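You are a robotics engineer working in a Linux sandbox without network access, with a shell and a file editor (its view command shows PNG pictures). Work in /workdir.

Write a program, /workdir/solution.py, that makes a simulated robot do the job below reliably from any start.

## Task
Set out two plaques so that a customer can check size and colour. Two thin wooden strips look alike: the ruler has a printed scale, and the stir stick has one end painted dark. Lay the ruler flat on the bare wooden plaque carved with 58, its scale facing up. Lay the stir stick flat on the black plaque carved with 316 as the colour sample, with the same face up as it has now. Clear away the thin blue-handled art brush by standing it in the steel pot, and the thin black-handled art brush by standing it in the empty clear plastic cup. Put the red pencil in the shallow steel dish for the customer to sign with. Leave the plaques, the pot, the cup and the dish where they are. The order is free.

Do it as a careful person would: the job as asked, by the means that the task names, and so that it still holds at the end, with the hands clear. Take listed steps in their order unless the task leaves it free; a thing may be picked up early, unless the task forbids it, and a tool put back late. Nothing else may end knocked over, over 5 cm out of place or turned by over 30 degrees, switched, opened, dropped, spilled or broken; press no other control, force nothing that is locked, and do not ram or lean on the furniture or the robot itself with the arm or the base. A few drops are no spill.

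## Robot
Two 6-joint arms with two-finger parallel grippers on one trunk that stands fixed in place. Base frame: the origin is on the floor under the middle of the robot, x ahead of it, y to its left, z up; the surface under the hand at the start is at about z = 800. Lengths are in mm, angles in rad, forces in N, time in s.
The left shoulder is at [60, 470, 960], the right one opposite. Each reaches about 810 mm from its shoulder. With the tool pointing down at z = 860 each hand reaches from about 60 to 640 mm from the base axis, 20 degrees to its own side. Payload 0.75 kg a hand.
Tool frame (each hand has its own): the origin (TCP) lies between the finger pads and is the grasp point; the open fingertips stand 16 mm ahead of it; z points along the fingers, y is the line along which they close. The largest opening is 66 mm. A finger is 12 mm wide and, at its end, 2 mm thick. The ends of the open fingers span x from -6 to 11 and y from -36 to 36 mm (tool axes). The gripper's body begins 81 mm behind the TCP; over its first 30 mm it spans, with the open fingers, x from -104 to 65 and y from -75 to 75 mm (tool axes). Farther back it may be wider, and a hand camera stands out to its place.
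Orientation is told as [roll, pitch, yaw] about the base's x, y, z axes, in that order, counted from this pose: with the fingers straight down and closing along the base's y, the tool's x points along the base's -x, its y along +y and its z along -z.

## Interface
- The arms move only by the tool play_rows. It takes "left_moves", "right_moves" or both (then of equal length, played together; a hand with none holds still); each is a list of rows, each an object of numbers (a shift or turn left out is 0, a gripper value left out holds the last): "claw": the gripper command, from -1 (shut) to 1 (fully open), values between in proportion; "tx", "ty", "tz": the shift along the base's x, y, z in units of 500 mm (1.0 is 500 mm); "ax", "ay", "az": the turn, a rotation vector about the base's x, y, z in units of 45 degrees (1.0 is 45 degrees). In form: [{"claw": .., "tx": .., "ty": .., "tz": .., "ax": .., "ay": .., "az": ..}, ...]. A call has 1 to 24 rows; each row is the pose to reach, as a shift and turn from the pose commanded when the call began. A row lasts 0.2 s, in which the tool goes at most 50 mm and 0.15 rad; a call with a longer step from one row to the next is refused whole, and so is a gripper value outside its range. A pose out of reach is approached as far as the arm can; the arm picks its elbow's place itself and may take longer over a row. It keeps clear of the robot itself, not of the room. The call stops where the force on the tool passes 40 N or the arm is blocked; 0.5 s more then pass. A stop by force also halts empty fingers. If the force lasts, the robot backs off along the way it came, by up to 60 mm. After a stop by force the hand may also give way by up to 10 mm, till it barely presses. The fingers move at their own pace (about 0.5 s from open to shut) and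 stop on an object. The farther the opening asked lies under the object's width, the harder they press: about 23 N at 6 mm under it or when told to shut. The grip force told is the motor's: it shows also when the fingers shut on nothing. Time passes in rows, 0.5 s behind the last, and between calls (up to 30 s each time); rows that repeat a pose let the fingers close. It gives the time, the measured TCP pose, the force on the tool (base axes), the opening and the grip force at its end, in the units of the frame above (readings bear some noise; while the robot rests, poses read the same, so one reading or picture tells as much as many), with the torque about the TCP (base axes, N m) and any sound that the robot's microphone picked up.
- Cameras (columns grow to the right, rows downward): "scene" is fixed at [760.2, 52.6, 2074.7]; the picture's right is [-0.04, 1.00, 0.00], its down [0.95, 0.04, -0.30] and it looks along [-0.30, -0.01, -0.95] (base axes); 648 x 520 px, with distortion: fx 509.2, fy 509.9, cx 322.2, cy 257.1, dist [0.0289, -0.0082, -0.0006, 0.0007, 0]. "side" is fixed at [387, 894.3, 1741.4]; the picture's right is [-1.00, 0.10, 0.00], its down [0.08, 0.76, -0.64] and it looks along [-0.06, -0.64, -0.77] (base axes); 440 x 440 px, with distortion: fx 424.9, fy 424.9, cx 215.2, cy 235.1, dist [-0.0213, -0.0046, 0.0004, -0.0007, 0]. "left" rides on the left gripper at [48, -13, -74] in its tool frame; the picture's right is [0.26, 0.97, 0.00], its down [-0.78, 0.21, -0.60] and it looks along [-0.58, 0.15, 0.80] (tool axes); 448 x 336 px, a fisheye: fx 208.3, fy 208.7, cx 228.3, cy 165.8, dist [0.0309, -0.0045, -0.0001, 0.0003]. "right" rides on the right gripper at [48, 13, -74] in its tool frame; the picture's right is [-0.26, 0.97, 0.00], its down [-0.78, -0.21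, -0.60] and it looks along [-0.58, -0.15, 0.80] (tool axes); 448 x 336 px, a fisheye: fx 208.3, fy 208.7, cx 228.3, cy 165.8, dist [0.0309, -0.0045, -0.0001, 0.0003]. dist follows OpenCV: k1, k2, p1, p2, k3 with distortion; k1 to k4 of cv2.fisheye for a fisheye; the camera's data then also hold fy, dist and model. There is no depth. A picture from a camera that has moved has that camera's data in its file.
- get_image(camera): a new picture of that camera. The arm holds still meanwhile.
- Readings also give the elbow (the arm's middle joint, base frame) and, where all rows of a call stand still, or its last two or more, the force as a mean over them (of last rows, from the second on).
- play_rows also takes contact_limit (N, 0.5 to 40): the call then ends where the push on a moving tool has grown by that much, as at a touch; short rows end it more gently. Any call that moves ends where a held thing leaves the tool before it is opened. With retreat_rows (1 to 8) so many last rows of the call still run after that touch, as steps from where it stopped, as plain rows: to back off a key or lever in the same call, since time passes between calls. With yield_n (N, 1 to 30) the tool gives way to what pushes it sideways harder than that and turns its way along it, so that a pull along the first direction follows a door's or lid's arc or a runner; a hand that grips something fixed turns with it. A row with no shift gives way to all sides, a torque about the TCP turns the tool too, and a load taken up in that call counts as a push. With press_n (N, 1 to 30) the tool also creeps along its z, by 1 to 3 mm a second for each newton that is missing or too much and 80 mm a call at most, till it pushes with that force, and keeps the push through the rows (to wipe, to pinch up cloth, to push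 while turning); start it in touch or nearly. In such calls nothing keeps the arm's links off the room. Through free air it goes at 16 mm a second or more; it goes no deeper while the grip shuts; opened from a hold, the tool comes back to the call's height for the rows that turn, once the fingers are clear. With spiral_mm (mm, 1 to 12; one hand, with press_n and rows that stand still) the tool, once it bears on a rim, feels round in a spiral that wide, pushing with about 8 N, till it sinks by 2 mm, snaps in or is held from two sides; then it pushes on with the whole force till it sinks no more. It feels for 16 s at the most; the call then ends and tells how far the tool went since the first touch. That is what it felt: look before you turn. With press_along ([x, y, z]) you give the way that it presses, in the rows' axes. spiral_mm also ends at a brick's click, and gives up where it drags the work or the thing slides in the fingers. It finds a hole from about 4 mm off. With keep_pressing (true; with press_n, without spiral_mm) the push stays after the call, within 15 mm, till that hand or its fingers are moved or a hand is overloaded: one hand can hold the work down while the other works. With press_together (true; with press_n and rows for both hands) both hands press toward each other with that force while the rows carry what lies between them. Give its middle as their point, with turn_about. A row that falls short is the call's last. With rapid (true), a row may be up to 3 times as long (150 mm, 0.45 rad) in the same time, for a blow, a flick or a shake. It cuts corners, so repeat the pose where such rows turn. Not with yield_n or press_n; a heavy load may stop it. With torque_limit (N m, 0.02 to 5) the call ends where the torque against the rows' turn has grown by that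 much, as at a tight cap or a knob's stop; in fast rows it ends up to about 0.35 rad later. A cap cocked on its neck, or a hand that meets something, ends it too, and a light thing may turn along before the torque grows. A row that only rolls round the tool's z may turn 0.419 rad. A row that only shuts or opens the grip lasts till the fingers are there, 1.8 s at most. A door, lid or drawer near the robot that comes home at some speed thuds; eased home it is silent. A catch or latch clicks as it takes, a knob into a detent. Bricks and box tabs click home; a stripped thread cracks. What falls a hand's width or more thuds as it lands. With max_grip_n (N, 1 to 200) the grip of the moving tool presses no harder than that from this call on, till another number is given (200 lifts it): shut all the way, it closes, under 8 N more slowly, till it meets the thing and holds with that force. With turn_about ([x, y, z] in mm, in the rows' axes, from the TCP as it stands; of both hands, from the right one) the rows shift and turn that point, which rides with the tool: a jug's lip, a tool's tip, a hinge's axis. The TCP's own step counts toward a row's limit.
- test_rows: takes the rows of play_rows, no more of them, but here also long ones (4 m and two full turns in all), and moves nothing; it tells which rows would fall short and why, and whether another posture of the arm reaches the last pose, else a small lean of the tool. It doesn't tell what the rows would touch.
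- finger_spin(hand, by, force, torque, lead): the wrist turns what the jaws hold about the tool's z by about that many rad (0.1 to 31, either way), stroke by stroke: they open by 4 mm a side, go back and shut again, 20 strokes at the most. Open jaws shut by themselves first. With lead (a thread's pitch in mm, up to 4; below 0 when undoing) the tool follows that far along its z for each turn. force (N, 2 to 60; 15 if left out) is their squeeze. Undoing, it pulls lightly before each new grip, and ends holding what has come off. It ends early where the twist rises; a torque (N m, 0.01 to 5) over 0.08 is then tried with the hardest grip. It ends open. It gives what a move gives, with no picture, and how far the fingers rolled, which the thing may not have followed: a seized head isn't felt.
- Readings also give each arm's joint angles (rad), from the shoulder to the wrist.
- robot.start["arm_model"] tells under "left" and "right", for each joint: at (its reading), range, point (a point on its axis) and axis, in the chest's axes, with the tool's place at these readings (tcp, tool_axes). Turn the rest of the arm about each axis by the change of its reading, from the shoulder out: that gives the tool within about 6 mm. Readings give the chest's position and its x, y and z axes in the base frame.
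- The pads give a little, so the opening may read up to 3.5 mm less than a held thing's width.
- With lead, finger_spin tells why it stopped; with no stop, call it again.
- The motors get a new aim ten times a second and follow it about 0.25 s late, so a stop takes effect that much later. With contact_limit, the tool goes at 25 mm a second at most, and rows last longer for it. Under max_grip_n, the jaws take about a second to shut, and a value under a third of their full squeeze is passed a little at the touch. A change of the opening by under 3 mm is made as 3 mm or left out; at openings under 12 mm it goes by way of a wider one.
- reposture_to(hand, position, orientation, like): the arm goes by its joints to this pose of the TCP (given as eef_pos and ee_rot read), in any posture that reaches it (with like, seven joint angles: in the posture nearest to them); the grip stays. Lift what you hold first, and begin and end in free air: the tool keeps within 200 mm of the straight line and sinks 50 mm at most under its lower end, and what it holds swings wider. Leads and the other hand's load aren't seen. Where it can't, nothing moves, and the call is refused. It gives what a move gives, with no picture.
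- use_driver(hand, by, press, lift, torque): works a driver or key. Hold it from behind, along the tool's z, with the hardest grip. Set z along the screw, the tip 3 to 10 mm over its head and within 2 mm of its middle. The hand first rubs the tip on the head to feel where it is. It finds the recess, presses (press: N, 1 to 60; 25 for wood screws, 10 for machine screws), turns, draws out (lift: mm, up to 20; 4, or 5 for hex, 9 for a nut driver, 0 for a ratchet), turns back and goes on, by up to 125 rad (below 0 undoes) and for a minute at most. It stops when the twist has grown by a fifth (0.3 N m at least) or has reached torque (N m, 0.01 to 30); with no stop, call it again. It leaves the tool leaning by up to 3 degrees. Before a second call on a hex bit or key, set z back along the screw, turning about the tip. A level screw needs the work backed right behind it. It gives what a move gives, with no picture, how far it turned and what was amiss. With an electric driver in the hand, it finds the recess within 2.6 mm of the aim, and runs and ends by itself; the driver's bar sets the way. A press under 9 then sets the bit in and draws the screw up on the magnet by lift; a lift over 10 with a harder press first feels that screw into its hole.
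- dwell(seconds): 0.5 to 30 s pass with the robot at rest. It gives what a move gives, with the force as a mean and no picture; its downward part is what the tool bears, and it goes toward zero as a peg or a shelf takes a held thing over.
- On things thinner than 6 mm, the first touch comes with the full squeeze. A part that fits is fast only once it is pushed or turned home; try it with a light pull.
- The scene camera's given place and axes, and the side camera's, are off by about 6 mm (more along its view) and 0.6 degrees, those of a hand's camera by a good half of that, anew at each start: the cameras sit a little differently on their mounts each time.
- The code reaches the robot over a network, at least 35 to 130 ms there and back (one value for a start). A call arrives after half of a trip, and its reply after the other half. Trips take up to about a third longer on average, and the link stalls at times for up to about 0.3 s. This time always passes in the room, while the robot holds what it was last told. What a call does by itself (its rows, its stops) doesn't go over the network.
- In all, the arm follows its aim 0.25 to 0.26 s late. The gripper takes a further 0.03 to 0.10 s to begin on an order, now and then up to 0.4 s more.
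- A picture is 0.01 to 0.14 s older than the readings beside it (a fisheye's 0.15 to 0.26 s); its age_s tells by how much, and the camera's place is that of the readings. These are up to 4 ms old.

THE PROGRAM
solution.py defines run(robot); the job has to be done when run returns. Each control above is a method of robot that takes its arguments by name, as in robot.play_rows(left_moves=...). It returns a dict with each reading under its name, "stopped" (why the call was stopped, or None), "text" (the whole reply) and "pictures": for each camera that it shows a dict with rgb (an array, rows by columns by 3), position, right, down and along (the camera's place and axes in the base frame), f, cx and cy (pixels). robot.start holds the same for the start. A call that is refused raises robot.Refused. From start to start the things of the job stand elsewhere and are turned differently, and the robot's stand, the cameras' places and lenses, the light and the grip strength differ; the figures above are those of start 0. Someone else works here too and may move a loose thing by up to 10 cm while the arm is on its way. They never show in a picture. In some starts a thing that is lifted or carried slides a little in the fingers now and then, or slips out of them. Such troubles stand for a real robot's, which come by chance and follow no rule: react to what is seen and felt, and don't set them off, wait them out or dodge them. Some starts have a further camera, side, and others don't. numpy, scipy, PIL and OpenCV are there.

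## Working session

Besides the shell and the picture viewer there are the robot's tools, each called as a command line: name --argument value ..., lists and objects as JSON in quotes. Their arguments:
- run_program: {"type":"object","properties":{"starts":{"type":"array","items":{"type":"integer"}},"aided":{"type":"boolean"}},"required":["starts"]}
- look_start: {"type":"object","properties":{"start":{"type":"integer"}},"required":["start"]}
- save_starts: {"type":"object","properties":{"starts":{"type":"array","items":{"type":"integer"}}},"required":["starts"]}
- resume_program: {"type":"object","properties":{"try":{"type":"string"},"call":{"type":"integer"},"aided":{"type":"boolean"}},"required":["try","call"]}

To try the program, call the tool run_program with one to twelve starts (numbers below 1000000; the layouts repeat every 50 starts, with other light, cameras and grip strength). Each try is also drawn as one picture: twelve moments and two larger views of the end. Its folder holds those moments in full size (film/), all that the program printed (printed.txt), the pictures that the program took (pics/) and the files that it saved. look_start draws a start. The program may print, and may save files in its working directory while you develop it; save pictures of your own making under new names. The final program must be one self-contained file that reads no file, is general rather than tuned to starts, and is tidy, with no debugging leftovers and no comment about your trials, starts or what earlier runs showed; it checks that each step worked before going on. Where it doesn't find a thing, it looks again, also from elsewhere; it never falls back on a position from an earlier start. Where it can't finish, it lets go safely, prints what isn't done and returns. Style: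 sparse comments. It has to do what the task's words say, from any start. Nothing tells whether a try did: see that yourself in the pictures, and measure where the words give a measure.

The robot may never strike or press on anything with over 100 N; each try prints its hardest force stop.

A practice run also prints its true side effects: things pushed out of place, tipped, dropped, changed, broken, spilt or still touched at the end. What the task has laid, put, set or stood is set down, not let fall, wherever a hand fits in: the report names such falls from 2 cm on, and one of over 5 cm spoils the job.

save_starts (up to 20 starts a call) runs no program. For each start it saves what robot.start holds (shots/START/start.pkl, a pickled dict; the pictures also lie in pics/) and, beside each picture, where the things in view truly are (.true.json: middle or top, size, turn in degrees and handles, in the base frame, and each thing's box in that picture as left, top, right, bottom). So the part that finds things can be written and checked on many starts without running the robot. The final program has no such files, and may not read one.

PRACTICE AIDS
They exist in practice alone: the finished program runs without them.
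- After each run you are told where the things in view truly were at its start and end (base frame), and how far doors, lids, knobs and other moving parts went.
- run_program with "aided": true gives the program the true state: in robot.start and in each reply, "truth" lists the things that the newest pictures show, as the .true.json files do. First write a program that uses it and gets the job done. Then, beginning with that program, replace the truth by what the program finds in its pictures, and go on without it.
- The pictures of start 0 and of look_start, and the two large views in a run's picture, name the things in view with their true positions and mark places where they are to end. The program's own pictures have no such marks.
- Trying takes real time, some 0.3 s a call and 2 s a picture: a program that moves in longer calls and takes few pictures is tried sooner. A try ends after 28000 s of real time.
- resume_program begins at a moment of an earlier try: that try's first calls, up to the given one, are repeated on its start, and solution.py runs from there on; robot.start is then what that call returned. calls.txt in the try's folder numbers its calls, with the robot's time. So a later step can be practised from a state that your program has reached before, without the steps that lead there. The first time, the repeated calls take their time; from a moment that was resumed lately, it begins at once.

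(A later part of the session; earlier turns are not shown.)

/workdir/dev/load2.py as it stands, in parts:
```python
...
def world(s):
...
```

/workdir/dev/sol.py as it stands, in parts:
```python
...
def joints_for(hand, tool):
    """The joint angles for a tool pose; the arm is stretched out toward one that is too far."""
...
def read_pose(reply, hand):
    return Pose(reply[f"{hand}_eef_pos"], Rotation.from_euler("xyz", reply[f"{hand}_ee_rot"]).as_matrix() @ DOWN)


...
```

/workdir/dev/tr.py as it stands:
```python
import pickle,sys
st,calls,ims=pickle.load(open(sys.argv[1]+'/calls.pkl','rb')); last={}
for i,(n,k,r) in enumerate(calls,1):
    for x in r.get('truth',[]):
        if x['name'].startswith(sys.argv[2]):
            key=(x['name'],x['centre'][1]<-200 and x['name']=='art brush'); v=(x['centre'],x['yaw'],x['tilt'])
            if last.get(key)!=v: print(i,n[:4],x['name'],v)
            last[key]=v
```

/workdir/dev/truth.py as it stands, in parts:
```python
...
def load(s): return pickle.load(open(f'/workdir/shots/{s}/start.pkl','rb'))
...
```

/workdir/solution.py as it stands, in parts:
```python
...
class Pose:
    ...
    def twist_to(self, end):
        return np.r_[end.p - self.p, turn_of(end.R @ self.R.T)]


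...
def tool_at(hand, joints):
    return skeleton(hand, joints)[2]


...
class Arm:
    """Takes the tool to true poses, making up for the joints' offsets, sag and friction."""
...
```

View /workdir/view/h.png

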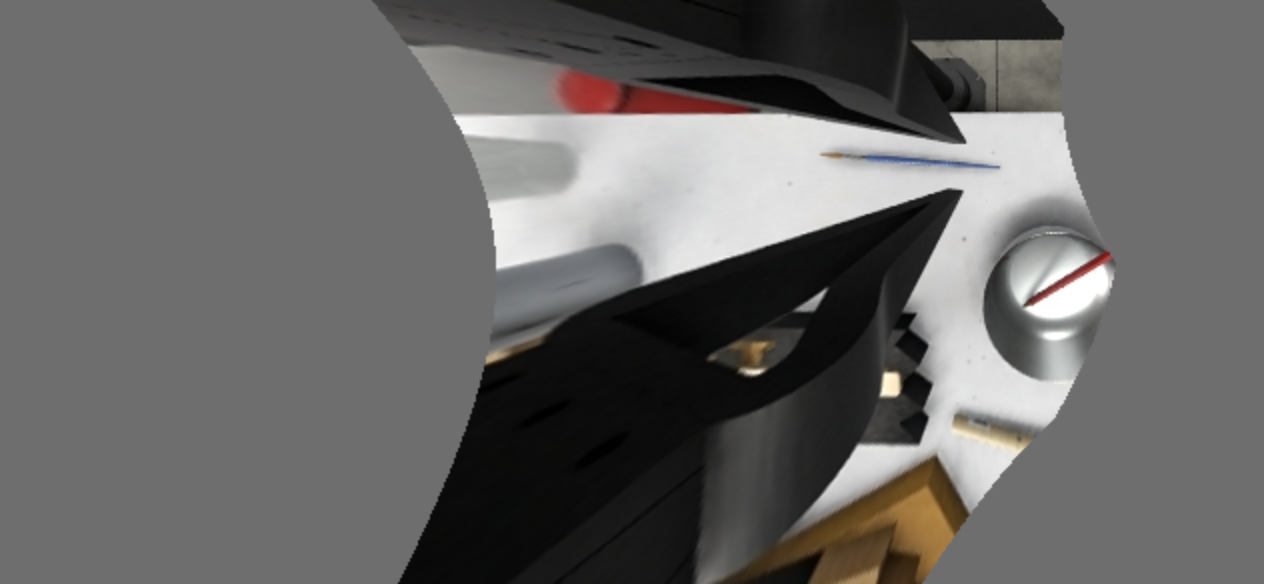

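run_program --starts '[37,30,32,50,51,52,53,54,56,57,59,61]' --aided true

```text
start 37: the program ran to its end; ended at 203 s after 138 calls; force stops 0; side effects: none; picture: runs/014_start37/film.png
truly, at the start (base frame, mm): ruler middle [489.0, -380.0, 801.0], turned 96.0 degrees; bare plaque middle [628.0, -343.0, 809.0], turned 86.0 degrees; stir stick middle [468.0, 162.0, 802.0], turned -98.0 degrees; black plaque middle [610.0, 160.0, 809.0], turned -90.0 degrees; art brush middle [352.0, 333.0, 805.0], turned -94.0 degrees; brush pot middle [500.0, -60.0, 852.0], turned -90.0 degrees; art brush middle [387.0, -462.0, 805.0], turned -116.0 degrees; mixing cup middle [361.0, -146.0, 843.0], turned 169.0 degrees; pencil middle [375.0, 10.0, 804.0], turned -111.0 degrees; steel parts dish middle [496.0, 508.0, 820.0], turned 114.0 degrees
truly, at the end (base frame, mm): ruler middle [618.0, -344.0, 821.0], turned 86.0 degrees; bare plaque middle [628.0, -343.0, 809.0], turned 86.0 degrees; stir stick middle [601.0, 181.0, 821.0], turned -90.0 degrees; black plaque middle [610.0, 161.0, 809.0], turned -90.0 degrees; art brush middle [505.0, -86.0, 899.0], turned -75.0 degrees; brush pot middle [500.0, -60.0, 852.0], turned -90.0 degrees; art brush middle [380.0, -182.0, 890.0], turned -62.0 degrees; mixing cup middle [361.0, -145.0, 843.0], turned 169.0 degrees; pencil middle [480.0, 541.0, 833.0], turned -61.0 degrees; steel parts dish middle [496.0, 508.0, 820.0], turned 114.0 degrees
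truly, parts that move: right table drawer slides from 0 (shut) to 320 (open) mm: 0 at the start, 0 to 0 on the way, 0 at the end; middle table drawer slides from 0 (shut) to 320 (open) mm: 0 at the start, 0 to 0 on the way, 0 at the end

start 30: the program ran to its end; ended at 250 s after 172 calls; force stops 0; side effects: none; picture: runs/014_start30/film.png
truly, at the start (base frame, mm): ruler middle [453.0, -545.0, 801.0], turned -95.0 degrees; bare plaque middle [625.0, -389.0, 809.0], turned 88.0 degrees; stir stick middle [470.0, 90.0, 802.0], turned -90.0 degrees; black plaque middle [610.0, 61.0, 809.0], turned -90.0 degrees; art brush middle [363.0, 175.0, 805.0], turned 82.0 degrees; brush pot middle [461.0, -121.0, 852.0], turned -99.0 degrees; art brush middle [331.0, -525.0, 805.0], turned 105.0 degrees; mixing cup middle [340.0, -263.0, 843.0], turned 128.0 degrees; pencil middle [357.0, -82.0, 804.0], turned -88.0 degrees; steel parts dish middle [379.0, 408.0, 820.0], turned -162.0 degrees; right table drawer middle [511.0, -305.0, 701.0], slid to 0.0 (shut 0.0, open 320.0)
truly, at the end (base frame, mm): ruler middle [625.0, -384.0, 821.0], turned -92.0 degrees; bare plaque middle [625.0, -389.0, 809.0], turned 88.0 degrees; stir stick middle [601.0, 83.0, 821.0], turned -90.0 degrees; black plaque middle [609.0, 61.0, 809.0], turned -90.0 degrees; art brush middle [486.0, -130.0, 899.0], turned -17.0 degrees; brush pot middle [461.0, -121.0, 852.0], turned -99.0 degrees; art brush middle [301.0, -251.0, 891.0], turned 164.0 degrees; mixing cup middle [340.0, -263.0, 843.0], turned 128.0 degrees; pencil middle [353.0, 433.0, 833.0], turned -45.0 degrees; steel parts dish middle [379.0, 408.0, 820.0], turned -162.0 degrees
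truly, parts that move: right table drawer slides from 0 (shut) to 320 (open) mm: 0 at the start, 0 to 0 on the way, 0 at the end; middle table drawer slides from 0 (shut) to 320 (open) mm: 0 at the start, 0 to 0 on the way, 0 at the end
Trying again: the pencil is not where it was.

start 32: the program ran to its end; ended at 231 s after 160 calls; force stops 0; side effects: none; picture: runs/014_start32/film.png
truly, at the start (base frame, mm): ruler middle [457.0, -462.0, 801.0], turned -90.0 degrees; bare plaque middle [598.0, -464.0, 809.0], turned 90.0 degrees; stir stick middle [420.0, 90.0, 802.0], turned -90.0 degrees; black plaque middle [571.0, 64.0, 809.0], turned -91.0 degrees; art brush middle [307.0, 231.0, 805.0], turned 53.0 degrees; brush pot middle [434.0, -131.0, 852.0], turned 62.0 degrees; art brush middle [339.0, -528.0, 805.0], turned 99.0 degrees; mixing cup middle [286.0, -256.0, 843.0], turned -121.0 degrees; pencil middle [291.0, -91.0, 804.0], turned -120.0 degrees; steel parts dish middle [474.0, 444.0, 820.0], turned 8.0 degrees
truly, at the end (base frame, mm): ruler middle [597.0, -469.0, 821.0], turned -90.0 degrees; bare plaque middle [598.0, -464.0, 809.0], turned 90.0 degrees; stir stick middle [560.0, 87.0, 821.0], turned -91.0 degrees; black plaque middle [571.0, 65.0, 809.0], turned -91.0 degrees; art brush middle [454.0, -148.0, 899.0], turned -41.0 degrees; brush pot middle [434.0, -131.0, 852.0], turned 62.0 degrees; art brush middle [246.0, -258.0, 890.0], turned -175.0 degrees; mixing cup middle [287.0, -256.0, 843.0], turned -121.0 degrees; pencil middle [458.0, 477.0, 833.0], turned -61.0 degrees; steel parts dish middle [474.0, 444.0, 820.0], turned 8.0 degrees

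start 50: the program ran to its end; ended at 234 s after 149 calls; force stops 0; side effects: ruler was let fall 2 cm into its place; picture: runs/014_start50/film.png
truly, at the start (base frame, mm): ruler middle [437.0, -365.0, 801.0], turned -98.0 degrees; bare plaque middle [672.0, -346.0, 809.0], turned -94.0 degrees; stir stick middle [470.0, 190.0, 802.0], turned -90.0 degrees; black plaque middle [610.0, 160.0, 809.0], turned -90.0 degrees; art brush middle [410.0, 179.0, 805.0], turned 110.0 degrees; brush pot middle [466.0, -4.0, 852.0], turned 87.0 degrees; art brush middle [333.0, -352.0, 805.0], turned -101.0 degrees; mixing cup middle [348.0, -134.0, 843.0], turned -67.0 degrees; pencil middle [320.0, 133.0, 804.0], turned 72.0 degrees; steel parts dish middle [372.0, 522.0, 820.0], turned 50.0 degrees
truly, at the end (base frame, mm): ruler middle [677.0, -345.0, 821.0], turned -95.0 degrees; bare plaque middle [672.0, -346.0, 809.0], turned -94.0 degrees; stir stick middle [600.0, 155.0, 821.0], turned -90.0 degrees; black plaque middle [608.0, 161.0, 809.0], turned -90.0 degrees; art brush middle [491.0, -12.0, 899.0], turned -14.0 degrees; brush pot middle [466.0, -4.0, 852.0], turned 87.0 degrees; art brush middle [364.0, -172.0, 890.0], turned -66.0 degrees; mixing cup middle [348.0, -134.0, 843.0], turned -67.0 degrees; pencil middle [357.0, 550.0, 832.0], turned 119.0 degrees; steel parts dish middle [372.0, 522.0, 820.0], turned 50.0 degrees
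truly, parts that move: right table drawer slides from 0 (shut) to 320 (open) mm: 0 at the start, 0 to 0 on the way, 0 at the end; middle table drawer slides from 0 (shut) to 320 (open) mm: 0 at the start, 0 to 0 on the way, 0 at the end
Trying again: the ruler slipped out of the fingers.
Trying again: the stir stick slipped out of the fingers.

start 51: the program ran to its end; ended at 232 s after 152 calls; force stops 0; side effects: none; picture: runs/014_start51/film.png
truly, at the start (base frame, mm): ruler middle [392.0, -379.0, 801.0], turned -91.0 degrees; bare plaque middle [625.0, -351.0, 809.0], turned 80.0 degrees; stir stick middle [436.0, 154.0, 802.0], turned -92.0 degrees; black plaque middle [560.0, 160.0, 809.0], turned -90.0 degrees; art brush middle [274.0, 302.0, 805.0], turned 100.0 degrees; brush pot middle [437.0, -78.0, 852.0], turned 82.0 degrees; art brush middle [285.0, -327.0, 805.0], turned -113.0 degrees; mixing cup middle [309.0, -94.0, 843.0], turned 126.0 degrees; pencil middle [306.0, 145.0, 804.0], turned 0.0 degrees; steel parts dish middle [430.0, 591.0, 820.0], turned 45.0 degrees
truly, at the end (base frame, mm): ruler middle [615.0, -348.0, 821.0], turned -100.0 degrees; bare plaque middle [625.0, -351.0, 809.0], turned 80.0 degrees; stir stick middle [561.0, 167.0, 821.0], turned -90.0 degrees; black plaque middle [560.0, 160.0, 809.0], turned -90.0 degrees; art brush middle [489.0, -77.0, 803.0], turned -76.0 degrees; brush pot middle [416.0, -102.0, 852.0], turned 79.0 degrees; art brush middle [333.0, -127.0, 890.0], turned -56.0 degrees; mixing cup middle [309.0, -93.0, 843.0], turned 126.0 degrees; pencil middle [428.0, 553.0, 833.0], turned 89.0 degrees; steel parts dish middle [430.0, 591.0, 820.0], turned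 45.0 degrees
Trying again: the ruler is not where it was.

start 52: the program ran to its end; ended at 353 s after 216 calls; force stops 0; side effects: none; picture: runs/014_start52/film.png
truly, at the start (base frame, mm): ruler middle [470.0, -370.0, 801.0], turned -90.0 degrees; bare plaque middle [604.0, -397.0, 809.0], turned 95.0 degrees; stir stick middle [470.0, 140.0, 802.0], turned -90.0 degrees; black plaque middle [610.0, 111.0, 809.0], turned -90.0 degrees; art brush middle [386.0, 316.0, 805.0], turned 80.0 degrees; brush pot middle [500.0, -110.0, 852.0], turned -90.0 degrees; art brush middle [383.0, -545.0, 805.0], turned 105.0 degrees; mixing cup middle [347.0, -189.0, 843.0], turned -9.0 degrees; pencil middle [395.0, -30.0, 804.0], turned -58.0 degrees; steel parts dish middle [439.0, 521.0, 820.0], turned -95.0 degrees; right table drawer middle [511.0, -255.0, 701.0], slid to 0.0 (shut 0.0, open 320.0)
truly, at the end (base frame, mm): ruler middle [612.0, -396.0, 821.0], turned -85.0 degrees; bare plaque middle [612.0, -400.0, 809.0], turned 95.0 degrees; stir stick middle [600.0, 131.0, 821.0], turned -90.0 degrees; black plaque middle [610.0, 111.0, 809.0], turned -90.0 degrees; art brush middle [501.0, -82.0, 899.0], turned 90.0 degrees; brush pot middle [501.0, -109.0, 852.0], turned -91.0 degrees; art brush middle [306.0, -184.0, 890.0], turned 169.0 degrees; mixing cup middle [347.0, -189.0, 843.0], turned -9.0 degrees; pencil middle [404.0, 520.0, 833.0], turned 0.0 degrees; steel parts dish middle [439.0, 521.0, 820.0], turned -95.0 degrees
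truly, parts that move: right table drawer slides from 0 (shut) to 320 (open) mm: 0 at the start, 0 to 0 on the way, 0 at the end; middle table drawer slides from 0 (shut) to 320 (open) mm: 0 at the start, 0 to 0 on the way, 0 at the end
Trying again: the ruler slipped out of the fingers.
Trying again: the bare plaque is not where it was.
Trying again: the ruler slipped out of the fingers.
Trying again: the right arm did not finish a move (a pose was out of reach).
Trying again: the ruler slipped out of the fingers.
Trying again: the right arm did not finish a move (a pose was out of reach).

start 53: the program ran to its end; ended at 206 s after 139 calls; force stops 0; side effects: none; picture: runs/014_start53/film.png
truly, at the start (base frame, mm): ruler middle [420.0, -320.0, 801.0], turned -90.0 degrees; bare plaque middle [523.0, -400.0, 809.0], turned -89.0 degrees; stir stick middle [420.0, 190.0, 802.0], turned -90.0 degrees; black plaque middle [560.0, 160.0, 809.0], turned -90.0 degrees; art brush middle [298.0, 327.0, 805.0], turned -50.0 degrees; brush pot middle [450.0, -60.0, 852.0], turned -90.0 degrees; art brush middle [271.0, -353.0, 805.0], turned -72.0 degrees; mixing cup middle [333.0, -169.0, 843.0], turned 104.0 degrees; pencil middle [315.0, -16.0, 804.0], turned 20.0 degrees; steel parts dish middle [355.0, 544.0, 820.0], turned 76.0 degrees
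truly, at the end (base frame, mm): ruler middle [524.0, -402.0, 821.0], turned -89.0 degrees; bare plaque middle [523.0, -400.0, 809.0], turned -89.0 degrees; stir stick middle [561.0, 163.0, 821.0], turned -90.0 degrees; black plaque middle [560.0, 160.0, 809.0], turned -90.0 degrees; art brush middle [450.0, -87.0, 899.0], turned -89.0 degrees; brush pot middle [450.0, -60.0, 852.0], turned -90.0 degrees; art brush middle [344.0, -208.0, 890.0], turned -75.0 degrees; mixing cup middle [333.0, -168.0, 843.0], turned 104.0 degrees; pencil middle [332.0, 508.0, 834.0], turned 59.0 degrees; steel parts dish middle [355.0, 544.0, 820.0], turned 76.0 degrees

start 54: the program ran to its end; ended at 265 s after 185 calls; force stops 2, the hardest at 40 N; side effects: none; picture: runs/014_start54/film.png
truly, at the start (base frame, mm): ruler middle [420.0, -370.0, 801.0], turned -90.0 degrees; bare plaque middle [590.0, -432.0, 809.0], turned 101.0 degrees; stir stick middle [444.0, 107.0, 802.0], turned -93.0 degrees; black plaque middle [560.0, 111.0, 809.0], turned -90.0 degrees; art brush middle [279.0, 216.0, 805.0], turned -63.0 degrees; brush pot middle [440.0, -145.0, 852.0], turned -1.0 degrees; art brush middle [298.0, -467.0, 805.0], turned 125.0 degrees; mixing cup middle [286.0, -192.0, 843.0], turned 141.0 degrees; pencil middle [373.0, -1.0, 804.0], turned 63.0 degrees; steel parts dish middle [451.0, 517.0, 820.0], turned -133.0 degrees
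truly, at the end (base frame, mm): ruler middle [593.0, -439.0, 821.0], turned -79.0 degrees; bare plaque middle [590.0, -432.0, 809.0], turned 101.0 degrees; stir stick middle [560.0, 134.0, 821.0], turned -90.0 degrees; black plaque middle [560.0, 111.0, 809.0], turned -90.0 degrees; art brush middle [456.0, -167.0, 899.0], turned -50.0 degrees; brush pot middle [440.0, -145.0, 852.0], turned -1.0 degrees; art brush middle [287.0, -151.0, 890.0], turned 89.0 degrees; mixing cup middle [286.0, -193.0, 843.0], turned 141.0 degrees; pencil middle [433.0, 547.0, 833.0], turned 120.0 degrees; steel parts dish middle [451.0, 517.0, 820.0], turned -133.0 degrees
Trying again: the right arm did not finish a move (stopped in row 1 (right hand): the force on the tool passed its limit at 40 N (the readings are from after the stop); the commanded pose is now the measured one).
Trying again: the right arm did not finish a move (stopped in row 1 (right hand): the force on the tool passed its limit at 40 N (the readings are from after the stop); the commanded pose is now the measured one).

start 56: the program ran to its end; ended at 243 s after 156 calls; force stops 0; side effects: none; picture: runs/014_start56/film.png
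truly, at the start (base frame, mm): ruler middle [471.0, -521.0, 801.0], turned -98.0 degrees; bare plaque middle [622.0, -430.0, 809.0], turned 85.0 degrees; stir stick middle [470.0, 90.0, 802.0], turned -90.0 degrees; black plaque middle [610.0, 60.0, 809.0], turned -90.0 degrees; art brush middle [436.0, 83.0, 805.0], turned -87.0 degrees; brush pot middle [500.0, -160.0, 852.0], turned -90.0 degrees; art brush middle [335.0, -545.0, 805.0], turned -60.0 degrees; mixing cup middle [386.0, -258.0, 843.0], turned 64.0 degrees; pencil middle [361.0, -105.0, 804.0], turned 144.0 degrees; steel parts dish middle [525.0, 375.0, 820.0], turned 97.0 degrees; wide foam brush middle [690.0, 378.0, 808.0], turned 78.0 degrees; wide foam brush head middle [708.0, 459.0, 812.0]
truly, at the end (base frame, mm): ruler middle [620.0, -429.0, 821.0], turned -95.0 degrees; bare plaque middle [622.0, -430.0, 809.0], turned 85.0 degrees; stir stick middle [601.0, 82.0, 821.0], turned -90.0 degrees; black plaque middle [610.0, 60.0, 809.0], turned -90.0 degrees; art brush middle [526.0, -166.0, 899.0], turned -12.0 degrees; brush pot middle [500.0, -160.0, 852.0], turned -90.0 degrees; art brush middle [386.0, -299.0, 890.0], turned -90.0 degrees; mixing cup middle [386.0, -258.0, 843.0], turned 64.0 degrees; pencil middle [486.0, 386.0, 834.0], turned 164.0 degrees; steel parts dish middle [525.0, 375.0, 820.0], turned 97.0 degrees
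truly, parts that move: right table drawer slides from 0 (shut) to 320 (open) mm: 0 at the start, 0 to 0 on the way, 0 at the end
Trying again: the ruler is not where it was.
Trying again: the pencil has shifted in the fingers.

start 57: the program ran to its end; ended at 194 s after 129 calls; force stops 0; side effects: none; picture: runs/014_start57/film.png
truly, at the start (base frame, mm): ruler middle [420.0, -420.0, 801.0], turned -90.0 degrees; bare plaque middle [567.0, -428.0, 809.0], turned -78.0 degrees; stir stick middle [420.0, 90.0, 802.0], turned -90.0 degrees; black plaque middle [560.0, 60.0, 809.0], turned -90.0 degrees; art brush middle [339.0, 248.0, 805.0], turned -84.0 degrees; brush pot middle [426.0, -121.0, 852.0], turned 168.0 degrees; art brush middle [362.0, -460.0, 805.0], turned 93.0 degrees; mixing cup middle [335.0, -254.0, 843.0], turned -65.0 degrees; pencil middle [321.0, 13.0, 804.0], turned 99.0 degrees; steel parts dish middle [466.0, 416.0, 820.0], turned -85.0 degrees
truly, at the end (base frame, mm): ruler middle [567.0, -429.0, 821.0], turned -78.0 degrees; bare plaque middle [567.0, -428.0, 809.0], turned -78.0 degrees; stir stick middle [549.0, 80.0, 821.0], turned -90.0 degrees; black plaque middle [559.0, 61.0, 809.0], turned -90.0 degrees; art brush middle [427.0, -147.0, 899.0], turned -89.0 degrees; brush pot middle [426.0, -121.0, 852.0], turned 168.0 degrees; art brush middle [295.0, -244.0, 890.0], turned 166.0 degrees; mixing cup middle [335.0, -254.0, 843.0], turned -65.0 degrees; pencil middle [433.0, 434.0, 834.0], turned 150.0 degrees; steel parts dish middle [466.0, 416.0, 820.0], turned -85.0 degrees

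start 59: the program ran to its end; ended at 207 s after 136 calls; force stops 0; side effects: none; picture: runs/014_start59/film.png
truly, at the start (base frame, mm): ruler middle [517.0, -290.0, 801.0], turned -105.0 degrees; bare plaque middle [711.0, -324.0, 809.0], turned -86.0 degrees; stir stick middle [470.0, 190.0, 802.0], turned -90.0 degrees; black plaque middle [610.0, 161.0, 809.0], turned -90.0 degrees; art brush middle [386.0, 299.0, 805.0], turned 116.0 degrees; brush pot middle [478.0, -22.0, 852.0], turned -164.0 degrees; art brush middle [348.0, -350.0, 805.0], turned 123.0 degrees; mixing cup middle [383.0, -170.0, 843.0], turned -57.0 degrees; pencil middle [323.0, 96.0, 804.0], turned 75.0 degrees; steel parts dish middle [383.0, 523.0, 820.0], turned 106.0 degrees
truly, at the end (base frame, mm): ruler middle [690.0, -324.0, 821.0], turned -85.0 degrees; bare plaque middle [711.0, -324.0, 809.0], turned -86.0 degrees; stir stick middle [600.0, 172.0, 821.0], turned 90.0 degrees; black plaque middle [610.0, 161.0, 809.0], turned -90.0 degrees; art brush middle [503.0, -26.0, 899.0], turned -10.0 degrees; brush pot middle [477.0, -22.0, 852.0], turned -164.0 degrees; art brush middle [343.0, -161.0, 890.0], turned 166.0 degrees; mixing cup middle [383.0, -170.0, 843.0], turned -57.0 degrees; pencil middle [364.0, 556.0, 834.0], turned 119.0 degrees; steel parts dish middle [383.0, 523.0, 820.0], turned 106.0 degrees
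truly, parts that move: right table drawer slides from 0 (shut) to 320 (open) mm: 0 at the start, 0 to 0 on the way, 0 at the end; middle table drawer slides from 0 (shut) to 320 (open) mm: 0 at the start, 0 to 0 on the way, 0 at the end

start 61: the program ran to its end; ended at 198 s after 136 calls; force stops 0; side effects: none; picture: runs/014_start61/film.png
truly, at the start (base frame, mm): ruler middle [470.0, -370.0, 801.0], turned -90.0 degrees; bare plaque middle [660.0, -429.0, 809.0], turned -98.0 degrees; stir stick middle [470.0, 140.0, 802.0], turned -90.0 degrees; black plaque middle [606.0, 69.0, 809.0], turned -91.0 degrees; art brush middle [375.0, 283.0, 805.0], turned -97.0 degrees; brush pot middle [463.0, -75.0, 852.0], turned -21.0 degrees; art brush middle [345.0, -440.0, 805.0], turned -52.0 degrees; mixing cup middle [364.0, -232.0, 843.0], turned 97.0 degrees; pencil middle [393.0, 68.0, 804.0], turned 89.0 degrees; steel parts dish middle [408.0, 506.0, 820.0], turned -102.0 degrees; right table drawer middle [510.0, -255.0, 701.0], slid to 0.0 (shut 0.0, open 320.0)
truly, at the end (base frame, mm): ruler middle [650.0, -416.0, 821.0], turned -97.0 degrees; bare plaque middle [660.0, -429.0, 809.0], turned -98.0 degrees; stir stick middle [597.0, 96.0, 821.0], turned -90.0 degrees; black plaque middle [606.0, 69.0, 809.0], turned -91.0 degrees; art brush middle [471.0, -100.0, 899.0], turned -74.0 degrees; brush pot middle [463.0, -75.0, 852.0], turned -21.0 degrees; art brush middle [373.0, -272.0, 890.0], turned -77.0 degrees; mixing cup middle [364.0, -232.0, 843.0], turned 97.0 degrees; pencil middle [373.0, 523.0, 834.0], turned 150.0 degrees; steel parts dish middle [408.0, 506.0, 820.0], turned -102.0 degrees
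truly, parts that move: right table drawer slides from 0 (shut) to 320 (open) mm: 0 at the start, 0 to 0 on the way, 0 at the end; middle table drawer slides from 0 (shut) to 320 (open) mm: 0 at the start, 0 to 0 on the way, 0 at the end
```

```bash
cd /workdir/dev; export OMP_NUM_THREADS=1; awk '/PICK blue/{f=1} f' ../runs/014_start51/log.txt | cut -c1-260 | head -45; python tr.py ../runs/014_start51 'brush pot' | tail -12
```

```text
[95] PICK blue brush>pot left cost 3 spot 45 pitch 10 flip 1 goal [ -0.  -29.9 108.6]
[96]  move l  [261. 346. 916.] err [-12.6   5.3   6.9] [ 0.2 -0.6 -1.7] F [-1.1, -1.7, 8.3] o 28.1 t 150.1
[97] look left all:67/74 blackpl:0/2 bluebru:63/69 e:9/9 cup:4/4  dl [ 0.  -0.9 -0.3][-0.1  0.   0.3]
[98]  move l  [261. 347. 851.] err [-3.5  2.1  0.3] [-0.1  0.3 -0.1] F [1.2, -2.7, 7.1] o 28.1 t 152.4
[99]  move l  [261. 347. 851.] err [ 0.6  0.1 -0.7] [-0.3  0.3  0.2] F [-9.6, 6.4, 0.8] o 28.1 t 153.4
[100]  move l  [261. 347. 827.] err [-2.4 -0.6  2.2] [-0.4 -0.3 -0.2] F [3.5, -0.9, 8.3] o 28.1 t 154.7
[101]  move l  [261. 347. 827.] err [-0.5  0.5 -0.8] [-0.   0.2  0.2] F [-10.7, 6.7, 1.9] o 28.1 t 155.7
[102] look left all:61/66 bluebru:55/60 e:9/9 nearedg:6/6  dl [ 0.6 -0.1  0.2][ 0.  0. -0.]
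[103]  move l  [261. 347. 818.] err [0.2 0.3 0.9] [-0.1  0.2  0. ] F [3.0, -3.2, 7.1] o 28.1 t 157.4
[104]  press [266.8, 339.8, 815.7] [1.5, -2.1, 19.3] 27.4 158.8
[105]  press [266.8, 339.9, 815.7] [1.2, -0.9, 7.8] 27.4 160.2
[105]  touched [0.3 0.6 0.3]
[106]  press [266.4, 340.7, 815.6] [5.1, -4.1, 7.5] 7.1 161.7
[106]  jaws 0 -> 7.1 20.4 [261.2 348.6 816.5] 
[107]  move l  [261. 349. 852.] err [ 1.4  1.4 -4.9] [0.9 0.5 0.1] F [0.8, 0.0, -12.0] o 7.1 t 163.5
[108] look left all:21/21 bluebru:14/14 e:4/4 nearedg:7/7  dl [-0.1 -0.   0. ][-0.  0.  0.] grip [ 0.1  0.  -0.1][-0.9  0.1  0.1] est-true [-6.2  7.5 -0.4] tilt 1/2 yaw 100/99.0
[108] DELIVER blue brush>pot left cost 3 spot 46 pitch 10 flip 1 goal [ -0.  -29.9 108.6]
[110]  move l  [ 434. -125. 1074.] err [ 22.2  -5.1 -44.4] [5.  1.9 7. ] F [-20.3, 23.2, -2.3] o 7.1 t 174.0
[111] look left all:81/84 barepla:31/31 bluebru:13/14 e:3/4 blackbr:5/5 e:3/3 pot:0/2 nearedg:6/6 sideedg:26/26  dl [ 1.5  1.1 -1.1][ 0.3 -0.5  0. ] grip [-0.1  0.  -0. ][-1.1  0.   0.1] est-true [-3.   4.3 -0.4] tilt 56/55 yaw -81/-82.0
[112] look scene all:283/297 barepla:45/55 blackpl:55/55 blackbr:35/35 e:9/9 cup:21/23 dish:36/39 nearedg:56/56 sideedg:35/35 
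[113]  move l  [ 434. -125. 1075.] err [ 2.5 -4.1 -7.1] [-0.3  0.9  0.5] F [19.3, -22.6, -0.9] o 7.1 t 176.4
[114]  move l  [ 434. -125. 1075.] err [-1.  -0.   1.8] [-0.5 -0.5 -0.2] F [22.5, -26.0, 2.1] o 7.1 t 177.4
[115]  move l  [ 434. -114. 1001.] err [2.3 5.3 1.1] [ 0.3 -0.2  1.5] F [7.9, -9.4, 3.3] o 7.1 t 179.7
[116]  move l  [ 434. -114. 1001.] err [0.5 2.1 7.5] [-0.4 -0.1  0.1] F [-17.1, 18.9, 0.7] o 6.9 t 180.7
[117]  move l  [ 434. -114. 1001.] err [-1.5 -0.5  0.6] [ 0.  -0.3 -0.5] F [-16.8, 20.2, 0.8] o 6.9 t 181.7
[118] look left all:82/83 barepla:27/27 bluebru:16/16 e:4/4 blackbr:5/5 e:3/3 pot:0/1 nearedg:7/7 sideedg:26/26  dl [0.1 0.4 0.3][-0.1  0.  -0. ] grip [1.7 0.  0.7][-1.5 -8.5  0.1] est-true [-4.2  4.4 -0.7] tilt 53/52 yaw -91/-92.0
[119] look scene all:284/302 barepla:45/55 blackpl:55/55 blackbr:35/35 e:9/9 pot:1/2 cup:22/25 dish:36/39 nearedg:57/57 sideedg:35/35 
[120]  move l  [ 434. -108.  965.] err [5.5 2.6 4.1] [-0.4 -0.6  2.3] F [2.9, -4.0, 6.1] o 6.9 t 183.9
[121]  move l  [ 434. -108.  965.] err [-0.7  1.4 -2.4] [ 0.   0.3 -0.1] F [-16.4, 16.0, 4.5] o 6.9 t 184.9
[122]  move l  [ 434. -105.  950.] err [-0.2 -0.5  6. ] [-0.3 -0.3  0. ] F [3.3, -3.2, 6.0] o 6.7 t 185.9
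[123]  move l  [ 434. -105.  950.] err [0.5 0.2 0.3] [-0.2  0.1  0.1] F [3.1, -2.0, 6.6] o 6.7 t 187.0
[124]  jaws 28.8 -> 28.5 0.1 [ 434.8 -105.1  950.5] 
[125]  move l  [433. -56. 959.] err [-0.5 -1.7 -8.7] [0.7 0.7 0.2] F [15.6, -16.4, -7.3] o 28.5 t 191.5
[127]  move l  [ 105.  225. 1100.] err [-7.4  0.7 17.1] [ 3.8  4.2 -3.5] F [3.0, -14.1, 7.6] o 65.5 t 198.6
[128] look scene all:317/349 barepla:46/55 blackpl:55/55 blackbr:35/35 e:9/9 pot:9/23 cup:38/42 dish:36/39 nearedg:65/65 sideedg:35/35 
[128] FOUND pot [0.99, 412.5, -97.5, 0.0]
[128] look scene all:329/349 barepla:45/55 blackpl:55/55 blackbr:35/35 e:9/9 pot:21/23 cup:38/42 dish:36/39 nearedg:65/65 sideedg:35/35 
[128] SURVEY ruler* [ -7. -14.] stir st* [1. 7.] bare pl [-2.  7.] black p [-6. 14.] blue br* [-41. -19.] black b [-3.  4.] pencil* [-4.  6.] pot [-4.  6.] cup [-4.  5.] dish [-8.  7.] shares 0.99 1.00 1.00 1.00
[128] PICK black brush>cup right cost 1 spot 45 pitch 0 flip 1 goal [ 23.1 -40.  101. ]
[129]  move r  [ 266. -361.  916.] err [-3.1 -6.5  1.6] [-0.3  1.1  2. ] F [0.5, 1.1, 8.2] o 28.1 t 201.7
[130] look right all:90/91 barepla:14/14 blackpl:12/12 blackbr:64/65 e:9/9  dr [-0.7  0.3  0.3][-0.4 -0.1 -0.1]
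[131]  move r  [ 267. -361.  851.] err [-2.9 -0.3  1.7] [ 0.5 -0.1 -0. ] F [3.1, -0.6, 8.1] o 28.1 t 204.0
[132]  move r  [ 267. -361.  827.] err [-0.1  1.1  0.2] [0.3 0.1 0. ] F [2.3, 1.4, 7.7] o 28.1 t 205.2
[133] look right all:63/67 barepla:1/1 blackpl:0/3 blackbr:62/63 e:8/9  dr [-0.3 -0.2  0.4][ 0.1  0.1 -0. ]
[134]  move r  [ 267. -361.  818.] err [-0.9  1.5  0.3] [0.  0.2 0.4] F [2.9, 0.4, 7.8] o 28.1 t 206.7
1 play brush pot ([437.0, -78.0, 852.0], 82.0, 0)
110 play brush pot ([422.0, -95.0, 853.0], 78.0, 0)
113 play brush pot ([420.0, -98.0, 852.0], 78.0, 0)
120 play brush pot ([419.0, -99.0, 852.0], 77.0, 0)
121 play brush pot ([416.0, -102.0, 852.0], 79.0, 0)
```

```bash
cd /workdir/runs; for r in 011_start2* 012_start3* 014_*; do echo -n "$r: "; grep -h -A1 "DELIVER .*brush>[pc]" $r/log.txt | grep move | sed 's/.*move \(.\).*err \(\[[^]]*\]\) \(\[[^]]*\]\).*/\1\2\3/' | tr -s ' ' | tr '\n' ' '; echo; done; cd ../dev; python - <<'E'
import pickle,numpy as np
from sol import *
np.set_printoptions(linewidth=200,precision=2,suppress=True)
st,calls,_=pickle.load(open('/workdir/runs/014_start51/calls.pkl','rb'))
for i in range(106,124):
    n,k,r=calls[i]
    if n=='play_rows': print(i+1,len(k['left_moves']),np.array(r['left_joint angles']),joints_for('left',read_pose(r,'left')),r['left_eef_pos'],r['clock'])
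E
```

```text
011_start20: r[-1.4 -1.1 5.3][ 0.7 -0.1 -1.2] r[ 0.3 -2.8 4.4][ 3. -0.2 -0.1] 
011_start21: l[-14. -1.4 -6.1][ 1.8 0.4 -0.8] r[ 1.2 0.2 -1.1][0.1 0.2 0.4] 
011_start22: l[-8.2 -0.7 -0.2][0.5 0.1 0.9] r[ 3.6 2.2 -6. ][-0.9 0. -0.7] 
011_start23: l[ 6.2 6.8 -3.9][ 0.3 -1.1 0.3] r[-1.7 5. -5.1][1.1 0.6 0.7] 
011_start24: r[1.8 2.2 3.7][-0.7 -1.5 -0.1] r[ 0.6 -2. -1.4][-0.1 1.1 -0.4] 
011_start25: r[-1.9 -4.1 4.3][ 0.2 -0.5 -2.5] r[-4.7 -7.2 4.3][ 2.3 -0.6 1.9] 
011_start26: l[-3.5 -3.4 -5.6][1.3 0.2 1.5] r[3.7 0.4 1. ][ 1.6 -0. -0.4] 
011_start27: l[-4.3 -5.4 -4.4][ 1. -0. -0.7] r[ 1.5 5.4 -2.7][ 0.6 -0.5 0.2] 
011_start28: l[-10.3 -3.3 -7.9][ 2.3 0.5 -0.4] r[ 5.6 0.4 -1.6][ 0.1 -0.6 -0.9] 
012_start30: r[-2.3 0.7 6.5][ 0.5 -0.4 -1.6] r[-0.9 0.5 0.5][ 1. -0.6 0.3] 
012_start31: r[-1.3 4.1 4.1][ 0.3 0.1 -0.2] r[-0.8 -2.1 2.9][ 1.3 -0.5 0.3] 
012_start32: r[-1.8 -3.6 3.4][ 0.6 -0.1 -1.5] r[-2.2 -3.5 5.4][ 0.7 -0.6 0.5] 
012_start33: r[ 0.8 -0.9 6. ][-0.6 -0.3 -2.1] r[-1. -1.1 5.6][ 3.2 -0.1 -0.2] 
012_start34: r[ 0.1 5.2 -0.3][-0. -0. 0.4] r[ 4.1 -1.4 -0.6][ 0.5 -0.3 0.2] 
012_start35: l[-3.7 -4.7 -5.6][-0.4 -0.5 -0.3] r[ 1.4 -1.6 0.1][ 0.9 0.1 -0.1] 
012_start36: r[-2.1 -2.5 5.2][ 0.1 -0.4 -2.2] r[-1.2 -3.9 1.4][ 1.8 -0.4 0.5] 
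012_start37: r[-1.8 -0.5 2.1][ 0.5 -1.6 -0.7] 
012_start38: r[-2.9 1.5 6.9][ 0.9 -0.8 -1.5] r[-1.3 -1.8 0.4][ 1.9 -1.4 -0.2] 
012_start39: r[1.4 1.7 9.3][-0.5 -1.7 -0.4] r[ 6.3 -0.9 -4.2][0.7 1.6 0.6] 
014_start30: r[2.1 6.5 4.3][-0.6 1.3 -0.8] r[10. 7.9 -3.5][ 2.8 -0.5 -1.8] 
014_start32: r[ 1.6 10.4 6.1][-0.5 0.3 0.4] r[ 9.3 6.3 -0.9][ 1.2 0.3 -2.4] 
014_start37: l[ 10.3 -3.9 -28. ][1.7 0.8 2.3] r[10.6 13.3 -4.3][ 0.2 -1.3 3. ] 
014_start50: l[ -5.7 -10.5 -1.8][ 0.4 -1.2 -1.7] r[ 11.1 10. -14. ][-1. 2.4 3.4] 
014_start51: l[ 22.2 -5.1 -44.4][5. 1.9 7. ] r[ 1.5 17.9 -9.4][ 0.9 -3.6 1. ] 
014_start52: r[ 4.7 -4.8 -10. ][-1.9 1.4 -0.6] r[ 5.8 5.1 -0.6][ 1.3 -0.3 -1.2] 
014_start53: l[ 23.9 1.3 -20.2][-1.3 -0.6 4.7] r[ 7.2 7. -10.9][0.2 0.1 1.7] 
014_start54: r[6.1 5.5 5.5][0.1 0.2 0.3] r[ 1.5 -0.6 -4.2][-1.2 -0.1 -0.8] 
014_start56: r[0.2 4.9 6.3][-0.8 1.3 0. ] r[ 6.5 8.8 -5.2][ 1. -1.2 2.5] 
014_start57: l[ 16.1 3.7 -23.2][0.9 0.1 3.6] r[ 5.8 4.8 -1. ][ 0.8 -0.3 -1.6] 
014_start59: l[ -3.1 -24.5 -19. ][ 1.9 1.4 -2.8] r[ 5. 7.5 -6.3][ 0.1 0.6 -2.3] 
014_start61: l[ 12.1 1. -21.1][2.2 1.4 2.3] r[ 6.5 1.8 -7.4][0.7 1.4 1.8] 
107 6 [ 0.66  0.01  0.    2.38 -0.17  0.89 -0.67] [ 0.66  0.    2.38 -0.16  0.89 -0.67] [268.0, 342.2, 845.7] 163.5
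109 24 [0.77 0.47 0.   1.49 0.47 0.75 0.84] [0.77 0.47 1.49 0.46 0.75 0.85] [418.7, 40.8, 920.9] 169.3
110 20 [0.85 0.85 0.   0.73 0.92 0.68 2.07] [0.85 0.85 0.73 0.92 0.68 2.08] [461.0, -136.5, 1031.6] 174.0
113 6 [0.84 0.81 0.   0.75 1.1  0.74 1.91] [0.84 0.81 0.75 1.1  0.75 1.91] [440.0, -136.5, 1069.5] 176.4
114 2 [0.84 0.78 0.   0.78 1.1  0.75 1.88] [0.84 0.78 0.78 1.1  0.75 1.88] [436.5, -132.4, 1078.3] 177.4
115 8 [0.82 0.76 0.   1.06 1.36 0.66 1.53] [0.82 0.75 1.06 1.36 0.66 1.53] [440.0, -115.1, 1002.3] 179.7
116 2 [0.82 0.77 0.   1.02 1.35 0.69 1.55] [0.82 0.76 1.03 1.35 0.69 1.55] [438.2, -118.4, 1008.7] 180.7
117 2 [0.83 0.78 0.   1.01 1.35 0.69 1.54] [0.83 0.78 1.02 1.35 0.69 1.54] [436.2, -121.1, 1001.8] 181.7
120 5 [0.81 0.81 0.   1.19 1.83 0.69 1.06] [0.81 0.81 1.19 1.82 0.69 1.06] [442.4, -111.6, 966.8] 183.9
121 2 [0.81 0.82 0.   1.17 1.79 0.72 1.09] [0.81 0.82 1.17 1.79 0.73 1.09] [436.3, -112.9, 960.3] 184.9
122 2 [0.81 0.83 0.   1.18 1.82 0.73 1.04] [0.81 0.83 1.18 1.82 0.73 1.05] [436.7, -112.5, 953.8] 185.9
123 2 [0.81 0.84 0.   1.18 1.83 0.73 1.04] [0.81 0.84 1.18 1.82 0.73 1.04] [437.4, -111.8, 948.1] 187.0
124 3 [0.81 0.84 0.   1.18 1.83 0.73 1.04] [0.81 0.84 1.19 1.83 0.73 1.04] [437.5, -111.8, 948.2] 189.2
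```

```bash
cd /workdir/dev; export OMP_NUM_THREADS=1; cat > sagr.py <<'E'
import pickle,sys,os,importlib.util,numpy as np
for run in sys.argv[2:]:
    d='/workdir/runs/'+run
    spec=importlib.util.spec_from_file_location('solution',d+'/solution.py'); S=importlib.util.module_from_spec(spec); sys.modules['solution']=S; spec.loader.exec_module(S)
    st,calls,_=pickle.load(open(d+'/calls.pkl','rb')); out=[]
    class R:
        start=st; i=0
        class Refused(Exception): pass
        def __getattr__(s,n):
            def f(**k):
                m,kk,r=calls[R.i]
                if m!=n: raise KeyError('diverged')
                R.i+=1; return r
            return f
    old=S.Arm.follow
    def follow(a,poses,*x,**k):
        old(a,poses,*x,**k)
        if a.hand[0]==sys.argv[1]: print(R.i,poses[-1].p.round(),'q',np.degrees(a.aim).round(),'sag',np.degrees(a.sag).round(1),'cmd-read',a.world.readings[a.hand].twist_to(S.tool_at(a.hand,a.command))[:3].round(),'err',poses[-1].twist_to(a.tool)[:3].round())
    S.Arm.follow=follow
    os.chdir('/workdir/runs/replay'); S.run(R())
E
python sagr.py l 014_start51 | head -48
```

```text
1 [ 105.  225. 1100.] q [ 80. -20. 103.  -0.  97.  -0.] sag [ 1.  -0.7  1.3 -1.2 -1.1  0.6] cmd-read [-2.  3. -3.] err [ 1. -1.  4.]
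Trying again: the ruler is not where it was.
39 [ 430.  180. 1020.] q [ 38.  22.  67.   0.  91. 127.] sag [-0.4 -0.5  0.2  1.2 -0.9 -0.2] cmd-read [ 4. -2. -3.] err [-4. -1. -4.]
41 [430. 179. 916.] q [ 39.  27.  80.  -0.  72. 125.] sag [-0.4 -0.1  0.2  1.3 -1.  -1.1] cmd-read [ 1. -0. -9.] err [ 0. -0.  3.]
43 [431. 179. 851.] q [ 39.  32.  85.  -0.  62. 125.] sag [-0.1  0.2 -0.8  1.1 -0.2 -0.8] cmd-read [ 0. -2. -8.] err [-0.  3. -1.]
44 [431. 179. 827.] q [ 39.  34.  86.  -0.  59. 125.] sag [-0.5  0.3 -1.1  1.6 -0.1 -1.4] cmd-read [ 1. -3. -6.] err [-2. -0. -1.]
45 [431. 179. 827.] q [ 39.  34.  86.  -0.  59. 125.] sag [-0.4  0.3 -1.3  1.2  0.  -1.2] cmd-read [ 7. -4. -3.] err [-1. -0. -1.]
47 [431. 179. 818.] q [ 39.  35.  86.  -0.  58. 125.] sag [-0.3  0.5 -1.1  1.   0.  -0.9] cmd-read [ 6. -3. -5.] err [ 1. -0.  2.]
51 [433. 177. 851.] q [ 39.  32.  84.  -0.  62. 125.] sag [-0.3  0.5 -1.1  1.   0.  -0.9] cmd-read [ 8. -5. 11.] err [ -1.   2. -10.]
53 [552. 191. 875.] q [ 32.  44.  57.  -5.  71. 121.] sag [-0.2  1.2 -2.3  0.5  1.  -0.3] cmd-read [ 5. -0. -8.] err [-1. -0.  1.]
56 [552. 192. 854.] q [ 31.  46.  58.  -4.  69. 121.] sag [-0.3  1.2 -2.1  0.7  1.1 -0.4] cmd-read [  5.   0. -10.] err [ 1. -1.  1.]
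57 [552. 192. 840.] q [ 31.  47.  59.  -4.  67. 121.] sag [-0.3  1.5 -2.7  0.7  1.3 -0.7] cmd-read [  3.   1. -13.] err [-1.  1. -0.]
58 [552. 192. 840.] q [ 31.  47.  59.  -4.  67. 121.] sag [-0.3  1.2 -2.4  0.5  1.2 -0.4] cmd-read [ 5. -1. -8.] err [ 0. -1. -2.]
60 [546. 191. 888.] q [ 32.  43.  57.  -4.  73. 121.] sag [-0.3  0.1 -1.4  0.4  0.4 -0.2] cmd-read [ 5. -4. 19.] err [ 0. -0. -5.]
62 [ 105.  225. 1100.] q [ 79. -20. 102.  -0.  96.  -2.] sag [ 1.5 -1.7  3.5 -2.  -3.6  0.9] cmd-read [ -2.   4. -10.] err [ 1. -5. 18.]
64 [310. 151. 916.] q [  52.   15.   99.   -0.   65. -130.] sag [-1.  -0.6  2.5  1.7 -4.5 -1.5] cmd-read [  2.   2. -15.] err [-9.  3.  4.]
66 [310. 152. 851.] q [  52.   21.  103.   -0.   55. -130.] sag [-0.8  0.4  1.2  1.9 -3.5 -1.8] cmd-read [  2.   1. -15.] err [-1.  3.  2.]
67 [310. 152. 827.] q [  52.   24.  104.   -0.   51. -130.] sag [-0.7  0.4  0.9  1.7 -3.9 -1.8] cmd-read [  3.  -1. -14.] err [-2.  3. -1.]
68 [310. 152. 827.] q [  52.   24.  104.   -0.   51. -130.] sag [-0.5  0.1  1.5  2.  -4.  -1.8] cmd-read [  3.  -4. -11.] err [ 3. -1.  0.]
69 [310. 152. 827.] q [  52.   24.  104.   -0.   51. -130.] sag [-0.5 -0.2  1.4  2.2 -3.8 -1.8] cmd-read [ 2. -4.  1.] err [ 0.  1. -2.]
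70 [310. 152. 827.] q [  52.   24.  104.   -0.   51. -130.] sag [-0.6 -0.1  1.2  2.  -4.2 -1.8] cmd-read [ 4. -5.  1.] err [-2.  1.  0.]
71 [310. 152. 827.] q [  52.   24.  104.   -0.   51. -130.] sag [-0.6  0.   1.5  2.1 -4.  -1.6] cmd-read [ 6. -6.  2.] err [ 2. -2.  2.]
73 [310. 152. 827.] q [  52.   24.  104.   -0.   51. -130.] sag [-0.7  0.1  1.8  2.2 -4.  -2. ] cmd-read [ 3. -4. -0.] err [ 1. -2.  2.]
74 [310. 152. 827.] q [  52.   24.  104.   -0.   51. -130.] sag [-0.7  0.3  1.4  2.1 -4.1 -2. ] cmd-read [ 2. -2. -3.] err [-2.  2. -1.]
75 [310. 152. 827.] q [  52.   24.  104.   -0.   51. -130.] sag [-0.7  0.4  1.6  1.9 -4.2 -1.6] cmd-read [ 5. -5. -1.] err [ 0. -1.  1.]
77 [310. 153. 818.] q [  52.   25.  105.   -0.   50. -130.] sag [-0.8  0.4  1.5  1.9 -4.3 -1.9] cmd-read [ -1.  -0. -16.] err [-1. -0. -0.]
81 [308. 152. 851.] q [  52.   21.  103.   -0.   55. -130.] sag [-0.8  0.4  1.5  1.9 -4.3 -1.9] cmd-read [ 4. -7. -1.] err [-1.  0. -7.]
84 [422. 566. 906.] q [ -23.   14.  104.   17.   69. -122.] sag [-0.5  0.1  2.3  1.7 -4.5 -2.1] cmd-read [ 1.  1. -7.] err [4. 2. 2.]
87 [422. 566. 873.] q [ -23.   17.  106.   18.   64. -124.] sag [-0.7  1.   2.   2.2 -4.4 -2.3] cmd-read [  0.  -1. -21.] err [-1.  0.  4.]
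90 [422. 567. 857.] q [ -23.   19.  107.   18.   61. -125.] sag [-0.9  1.3  1.5  2.3 -4.  -2.3] cmd-read [ -0.   0. -21.] err [-1. -1. -0.]
91 [422. 567. 850.] q [ -23.   20.  107.   19.   60. -125.] sag [-0.7  1.2  1.5  2.3 -4.1 -2.2] cmd-read [ -0.   2. -21.] err [-1.  1. -0.]
93 [421. 583. 898.] q [ -25.   16.  103.   17.   69. -124.] sag [-0.7 -0.2  2.3  1.9 -4.5 -2.1] cmd-read [ 4.  5. -2.] err [ 3. -0. -6.]
94 [ 105.  225. 1100.] q [ 79. -19. 103.  -0.  96.  -2.] sag [ 1.2 -2.1  5.  -1.4 -5.1  1.4] cmd-read [ -2.   5. -15.] err [ -0. -10.   5.]
96 [261. 346. 916.] q [ 38. -10. 131.  -7.  66. -40.] sag [-0.2  1.5  2.9 -0.8 -6.3  1.4] cmd-read [  2.   2. -24.] err [-13.   5.   7.]
98 [261. 347. 851.] q [ 38.  -1. 137.  -9.  51. -39.] sag [-0.1  2.1  2.3 -1.2 -6.4  1.9] cmd-read [ -0.   3. -22.] err [-4.  2.  0.]
99 [261. 347. 851.] q [ 38.  -1. 136.  -9.  51. -39.] sag [ 0.3  1.9  2.4 -1.6 -6.3  2.4] cmd-read [  3.  -1. -19.] err [ 1.  0. -1.]
100 [261. 347. 827.] q [ 38.   3. 138. -10.  46. -38.] sag [-0.   2.8  1.8 -1.9 -6.2  2.4] cmd-read [ -1.   2. -22.] err [-2. -1.  2.]
101 [261. 347. 827.] q [ 38.   3. 138. -10.  46. -38.] sag [ 0.1  2.7  1.8 -2.1 -6.1  2.5] cmd-read [  4.  -0. -20.] err [-1.  1. -1.]
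103 [261. 347. 818.] q [ 38.   5. 138. -10.  43. -37.] sag [ 0.4  2.9  1.8 -2.4 -6.4  2.9] cmd-read [ -1.   3. -22.] err [0. 0. 1.]
107 [261. 349. 852.] q [ 38.  -1. 137.  -9.  51. -39.] sag [ 0.4  2.9  1.8 -2.4 -6.4  2.9] cmd-read [  6.  -2. -16.] err [ 1.  1. -5.]
110 [ 434. -125. 1074.] q [ 48.  45.  44.  62.  44. 109.] sag [-0.4 -1.1  3.9  7.1 -1.4 -7.3] cmd-read [ -2.  -0. -13.] err [ 22.  -5. -44.]
113 [ 434. -125. 1075.] q [ 48.  45.  44.  62.  43. 109.] sag [-0.5 -2.4  4.9  6.7 -0.9 -7.8] cmd-read [-3.  9. 17.] err [ 3. -4. -7.]
114 [ 434. -125. 1075.] q [ 48.  45.  44.  62.  43. 109.] sag [-0.6 -2.1  4.3  5.8 -0.6 -6.5] cmd-read [-3. 10. 14.] err [-1. -0.  2.]
115 [ 434. -114. 1001.] q [47. 45. 58. 77. 39. 89.] sag [-0.5 -0.6  1.9  5.2  1.1 -5.7] cmd-read [  1.   4. -12.] err [2. 5. 1.]
116 [ 434. -114. 1001.] q [47. 45. 58. 77. 39. 89.] sag [-0.3  0.2  1.6  5.2  0.9 -5.9] cmd-read [ -0.   1. -14.] err [0. 2. 8.]
117 [ 434. -114. 1001.] q [47. 45. 58. 77. 39. 89.] sag [-0.3  0.2  1.8  5.4  0.5 -5.8] cmd-read [ -2.  -1. -15.] err [-2. -1.  1.]
120 [ 434. -108.  965.] q [ 46.  47.  67. 102.  41.  63.] sag [-0.3  1.2  0.4  2.9  2.4 -3.5] cmd-read [ -1.   3. -22.] err [5. 3. 4.]
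121 [ 434. -108.  965.] q [ 46.  47.  67. 102.  41.  63.] sag [-0.3  1.2 -0.1  2.6  2.1 -3.1] cmd-read [  1.   0. -15.] err [-1.  1. -2.]
```

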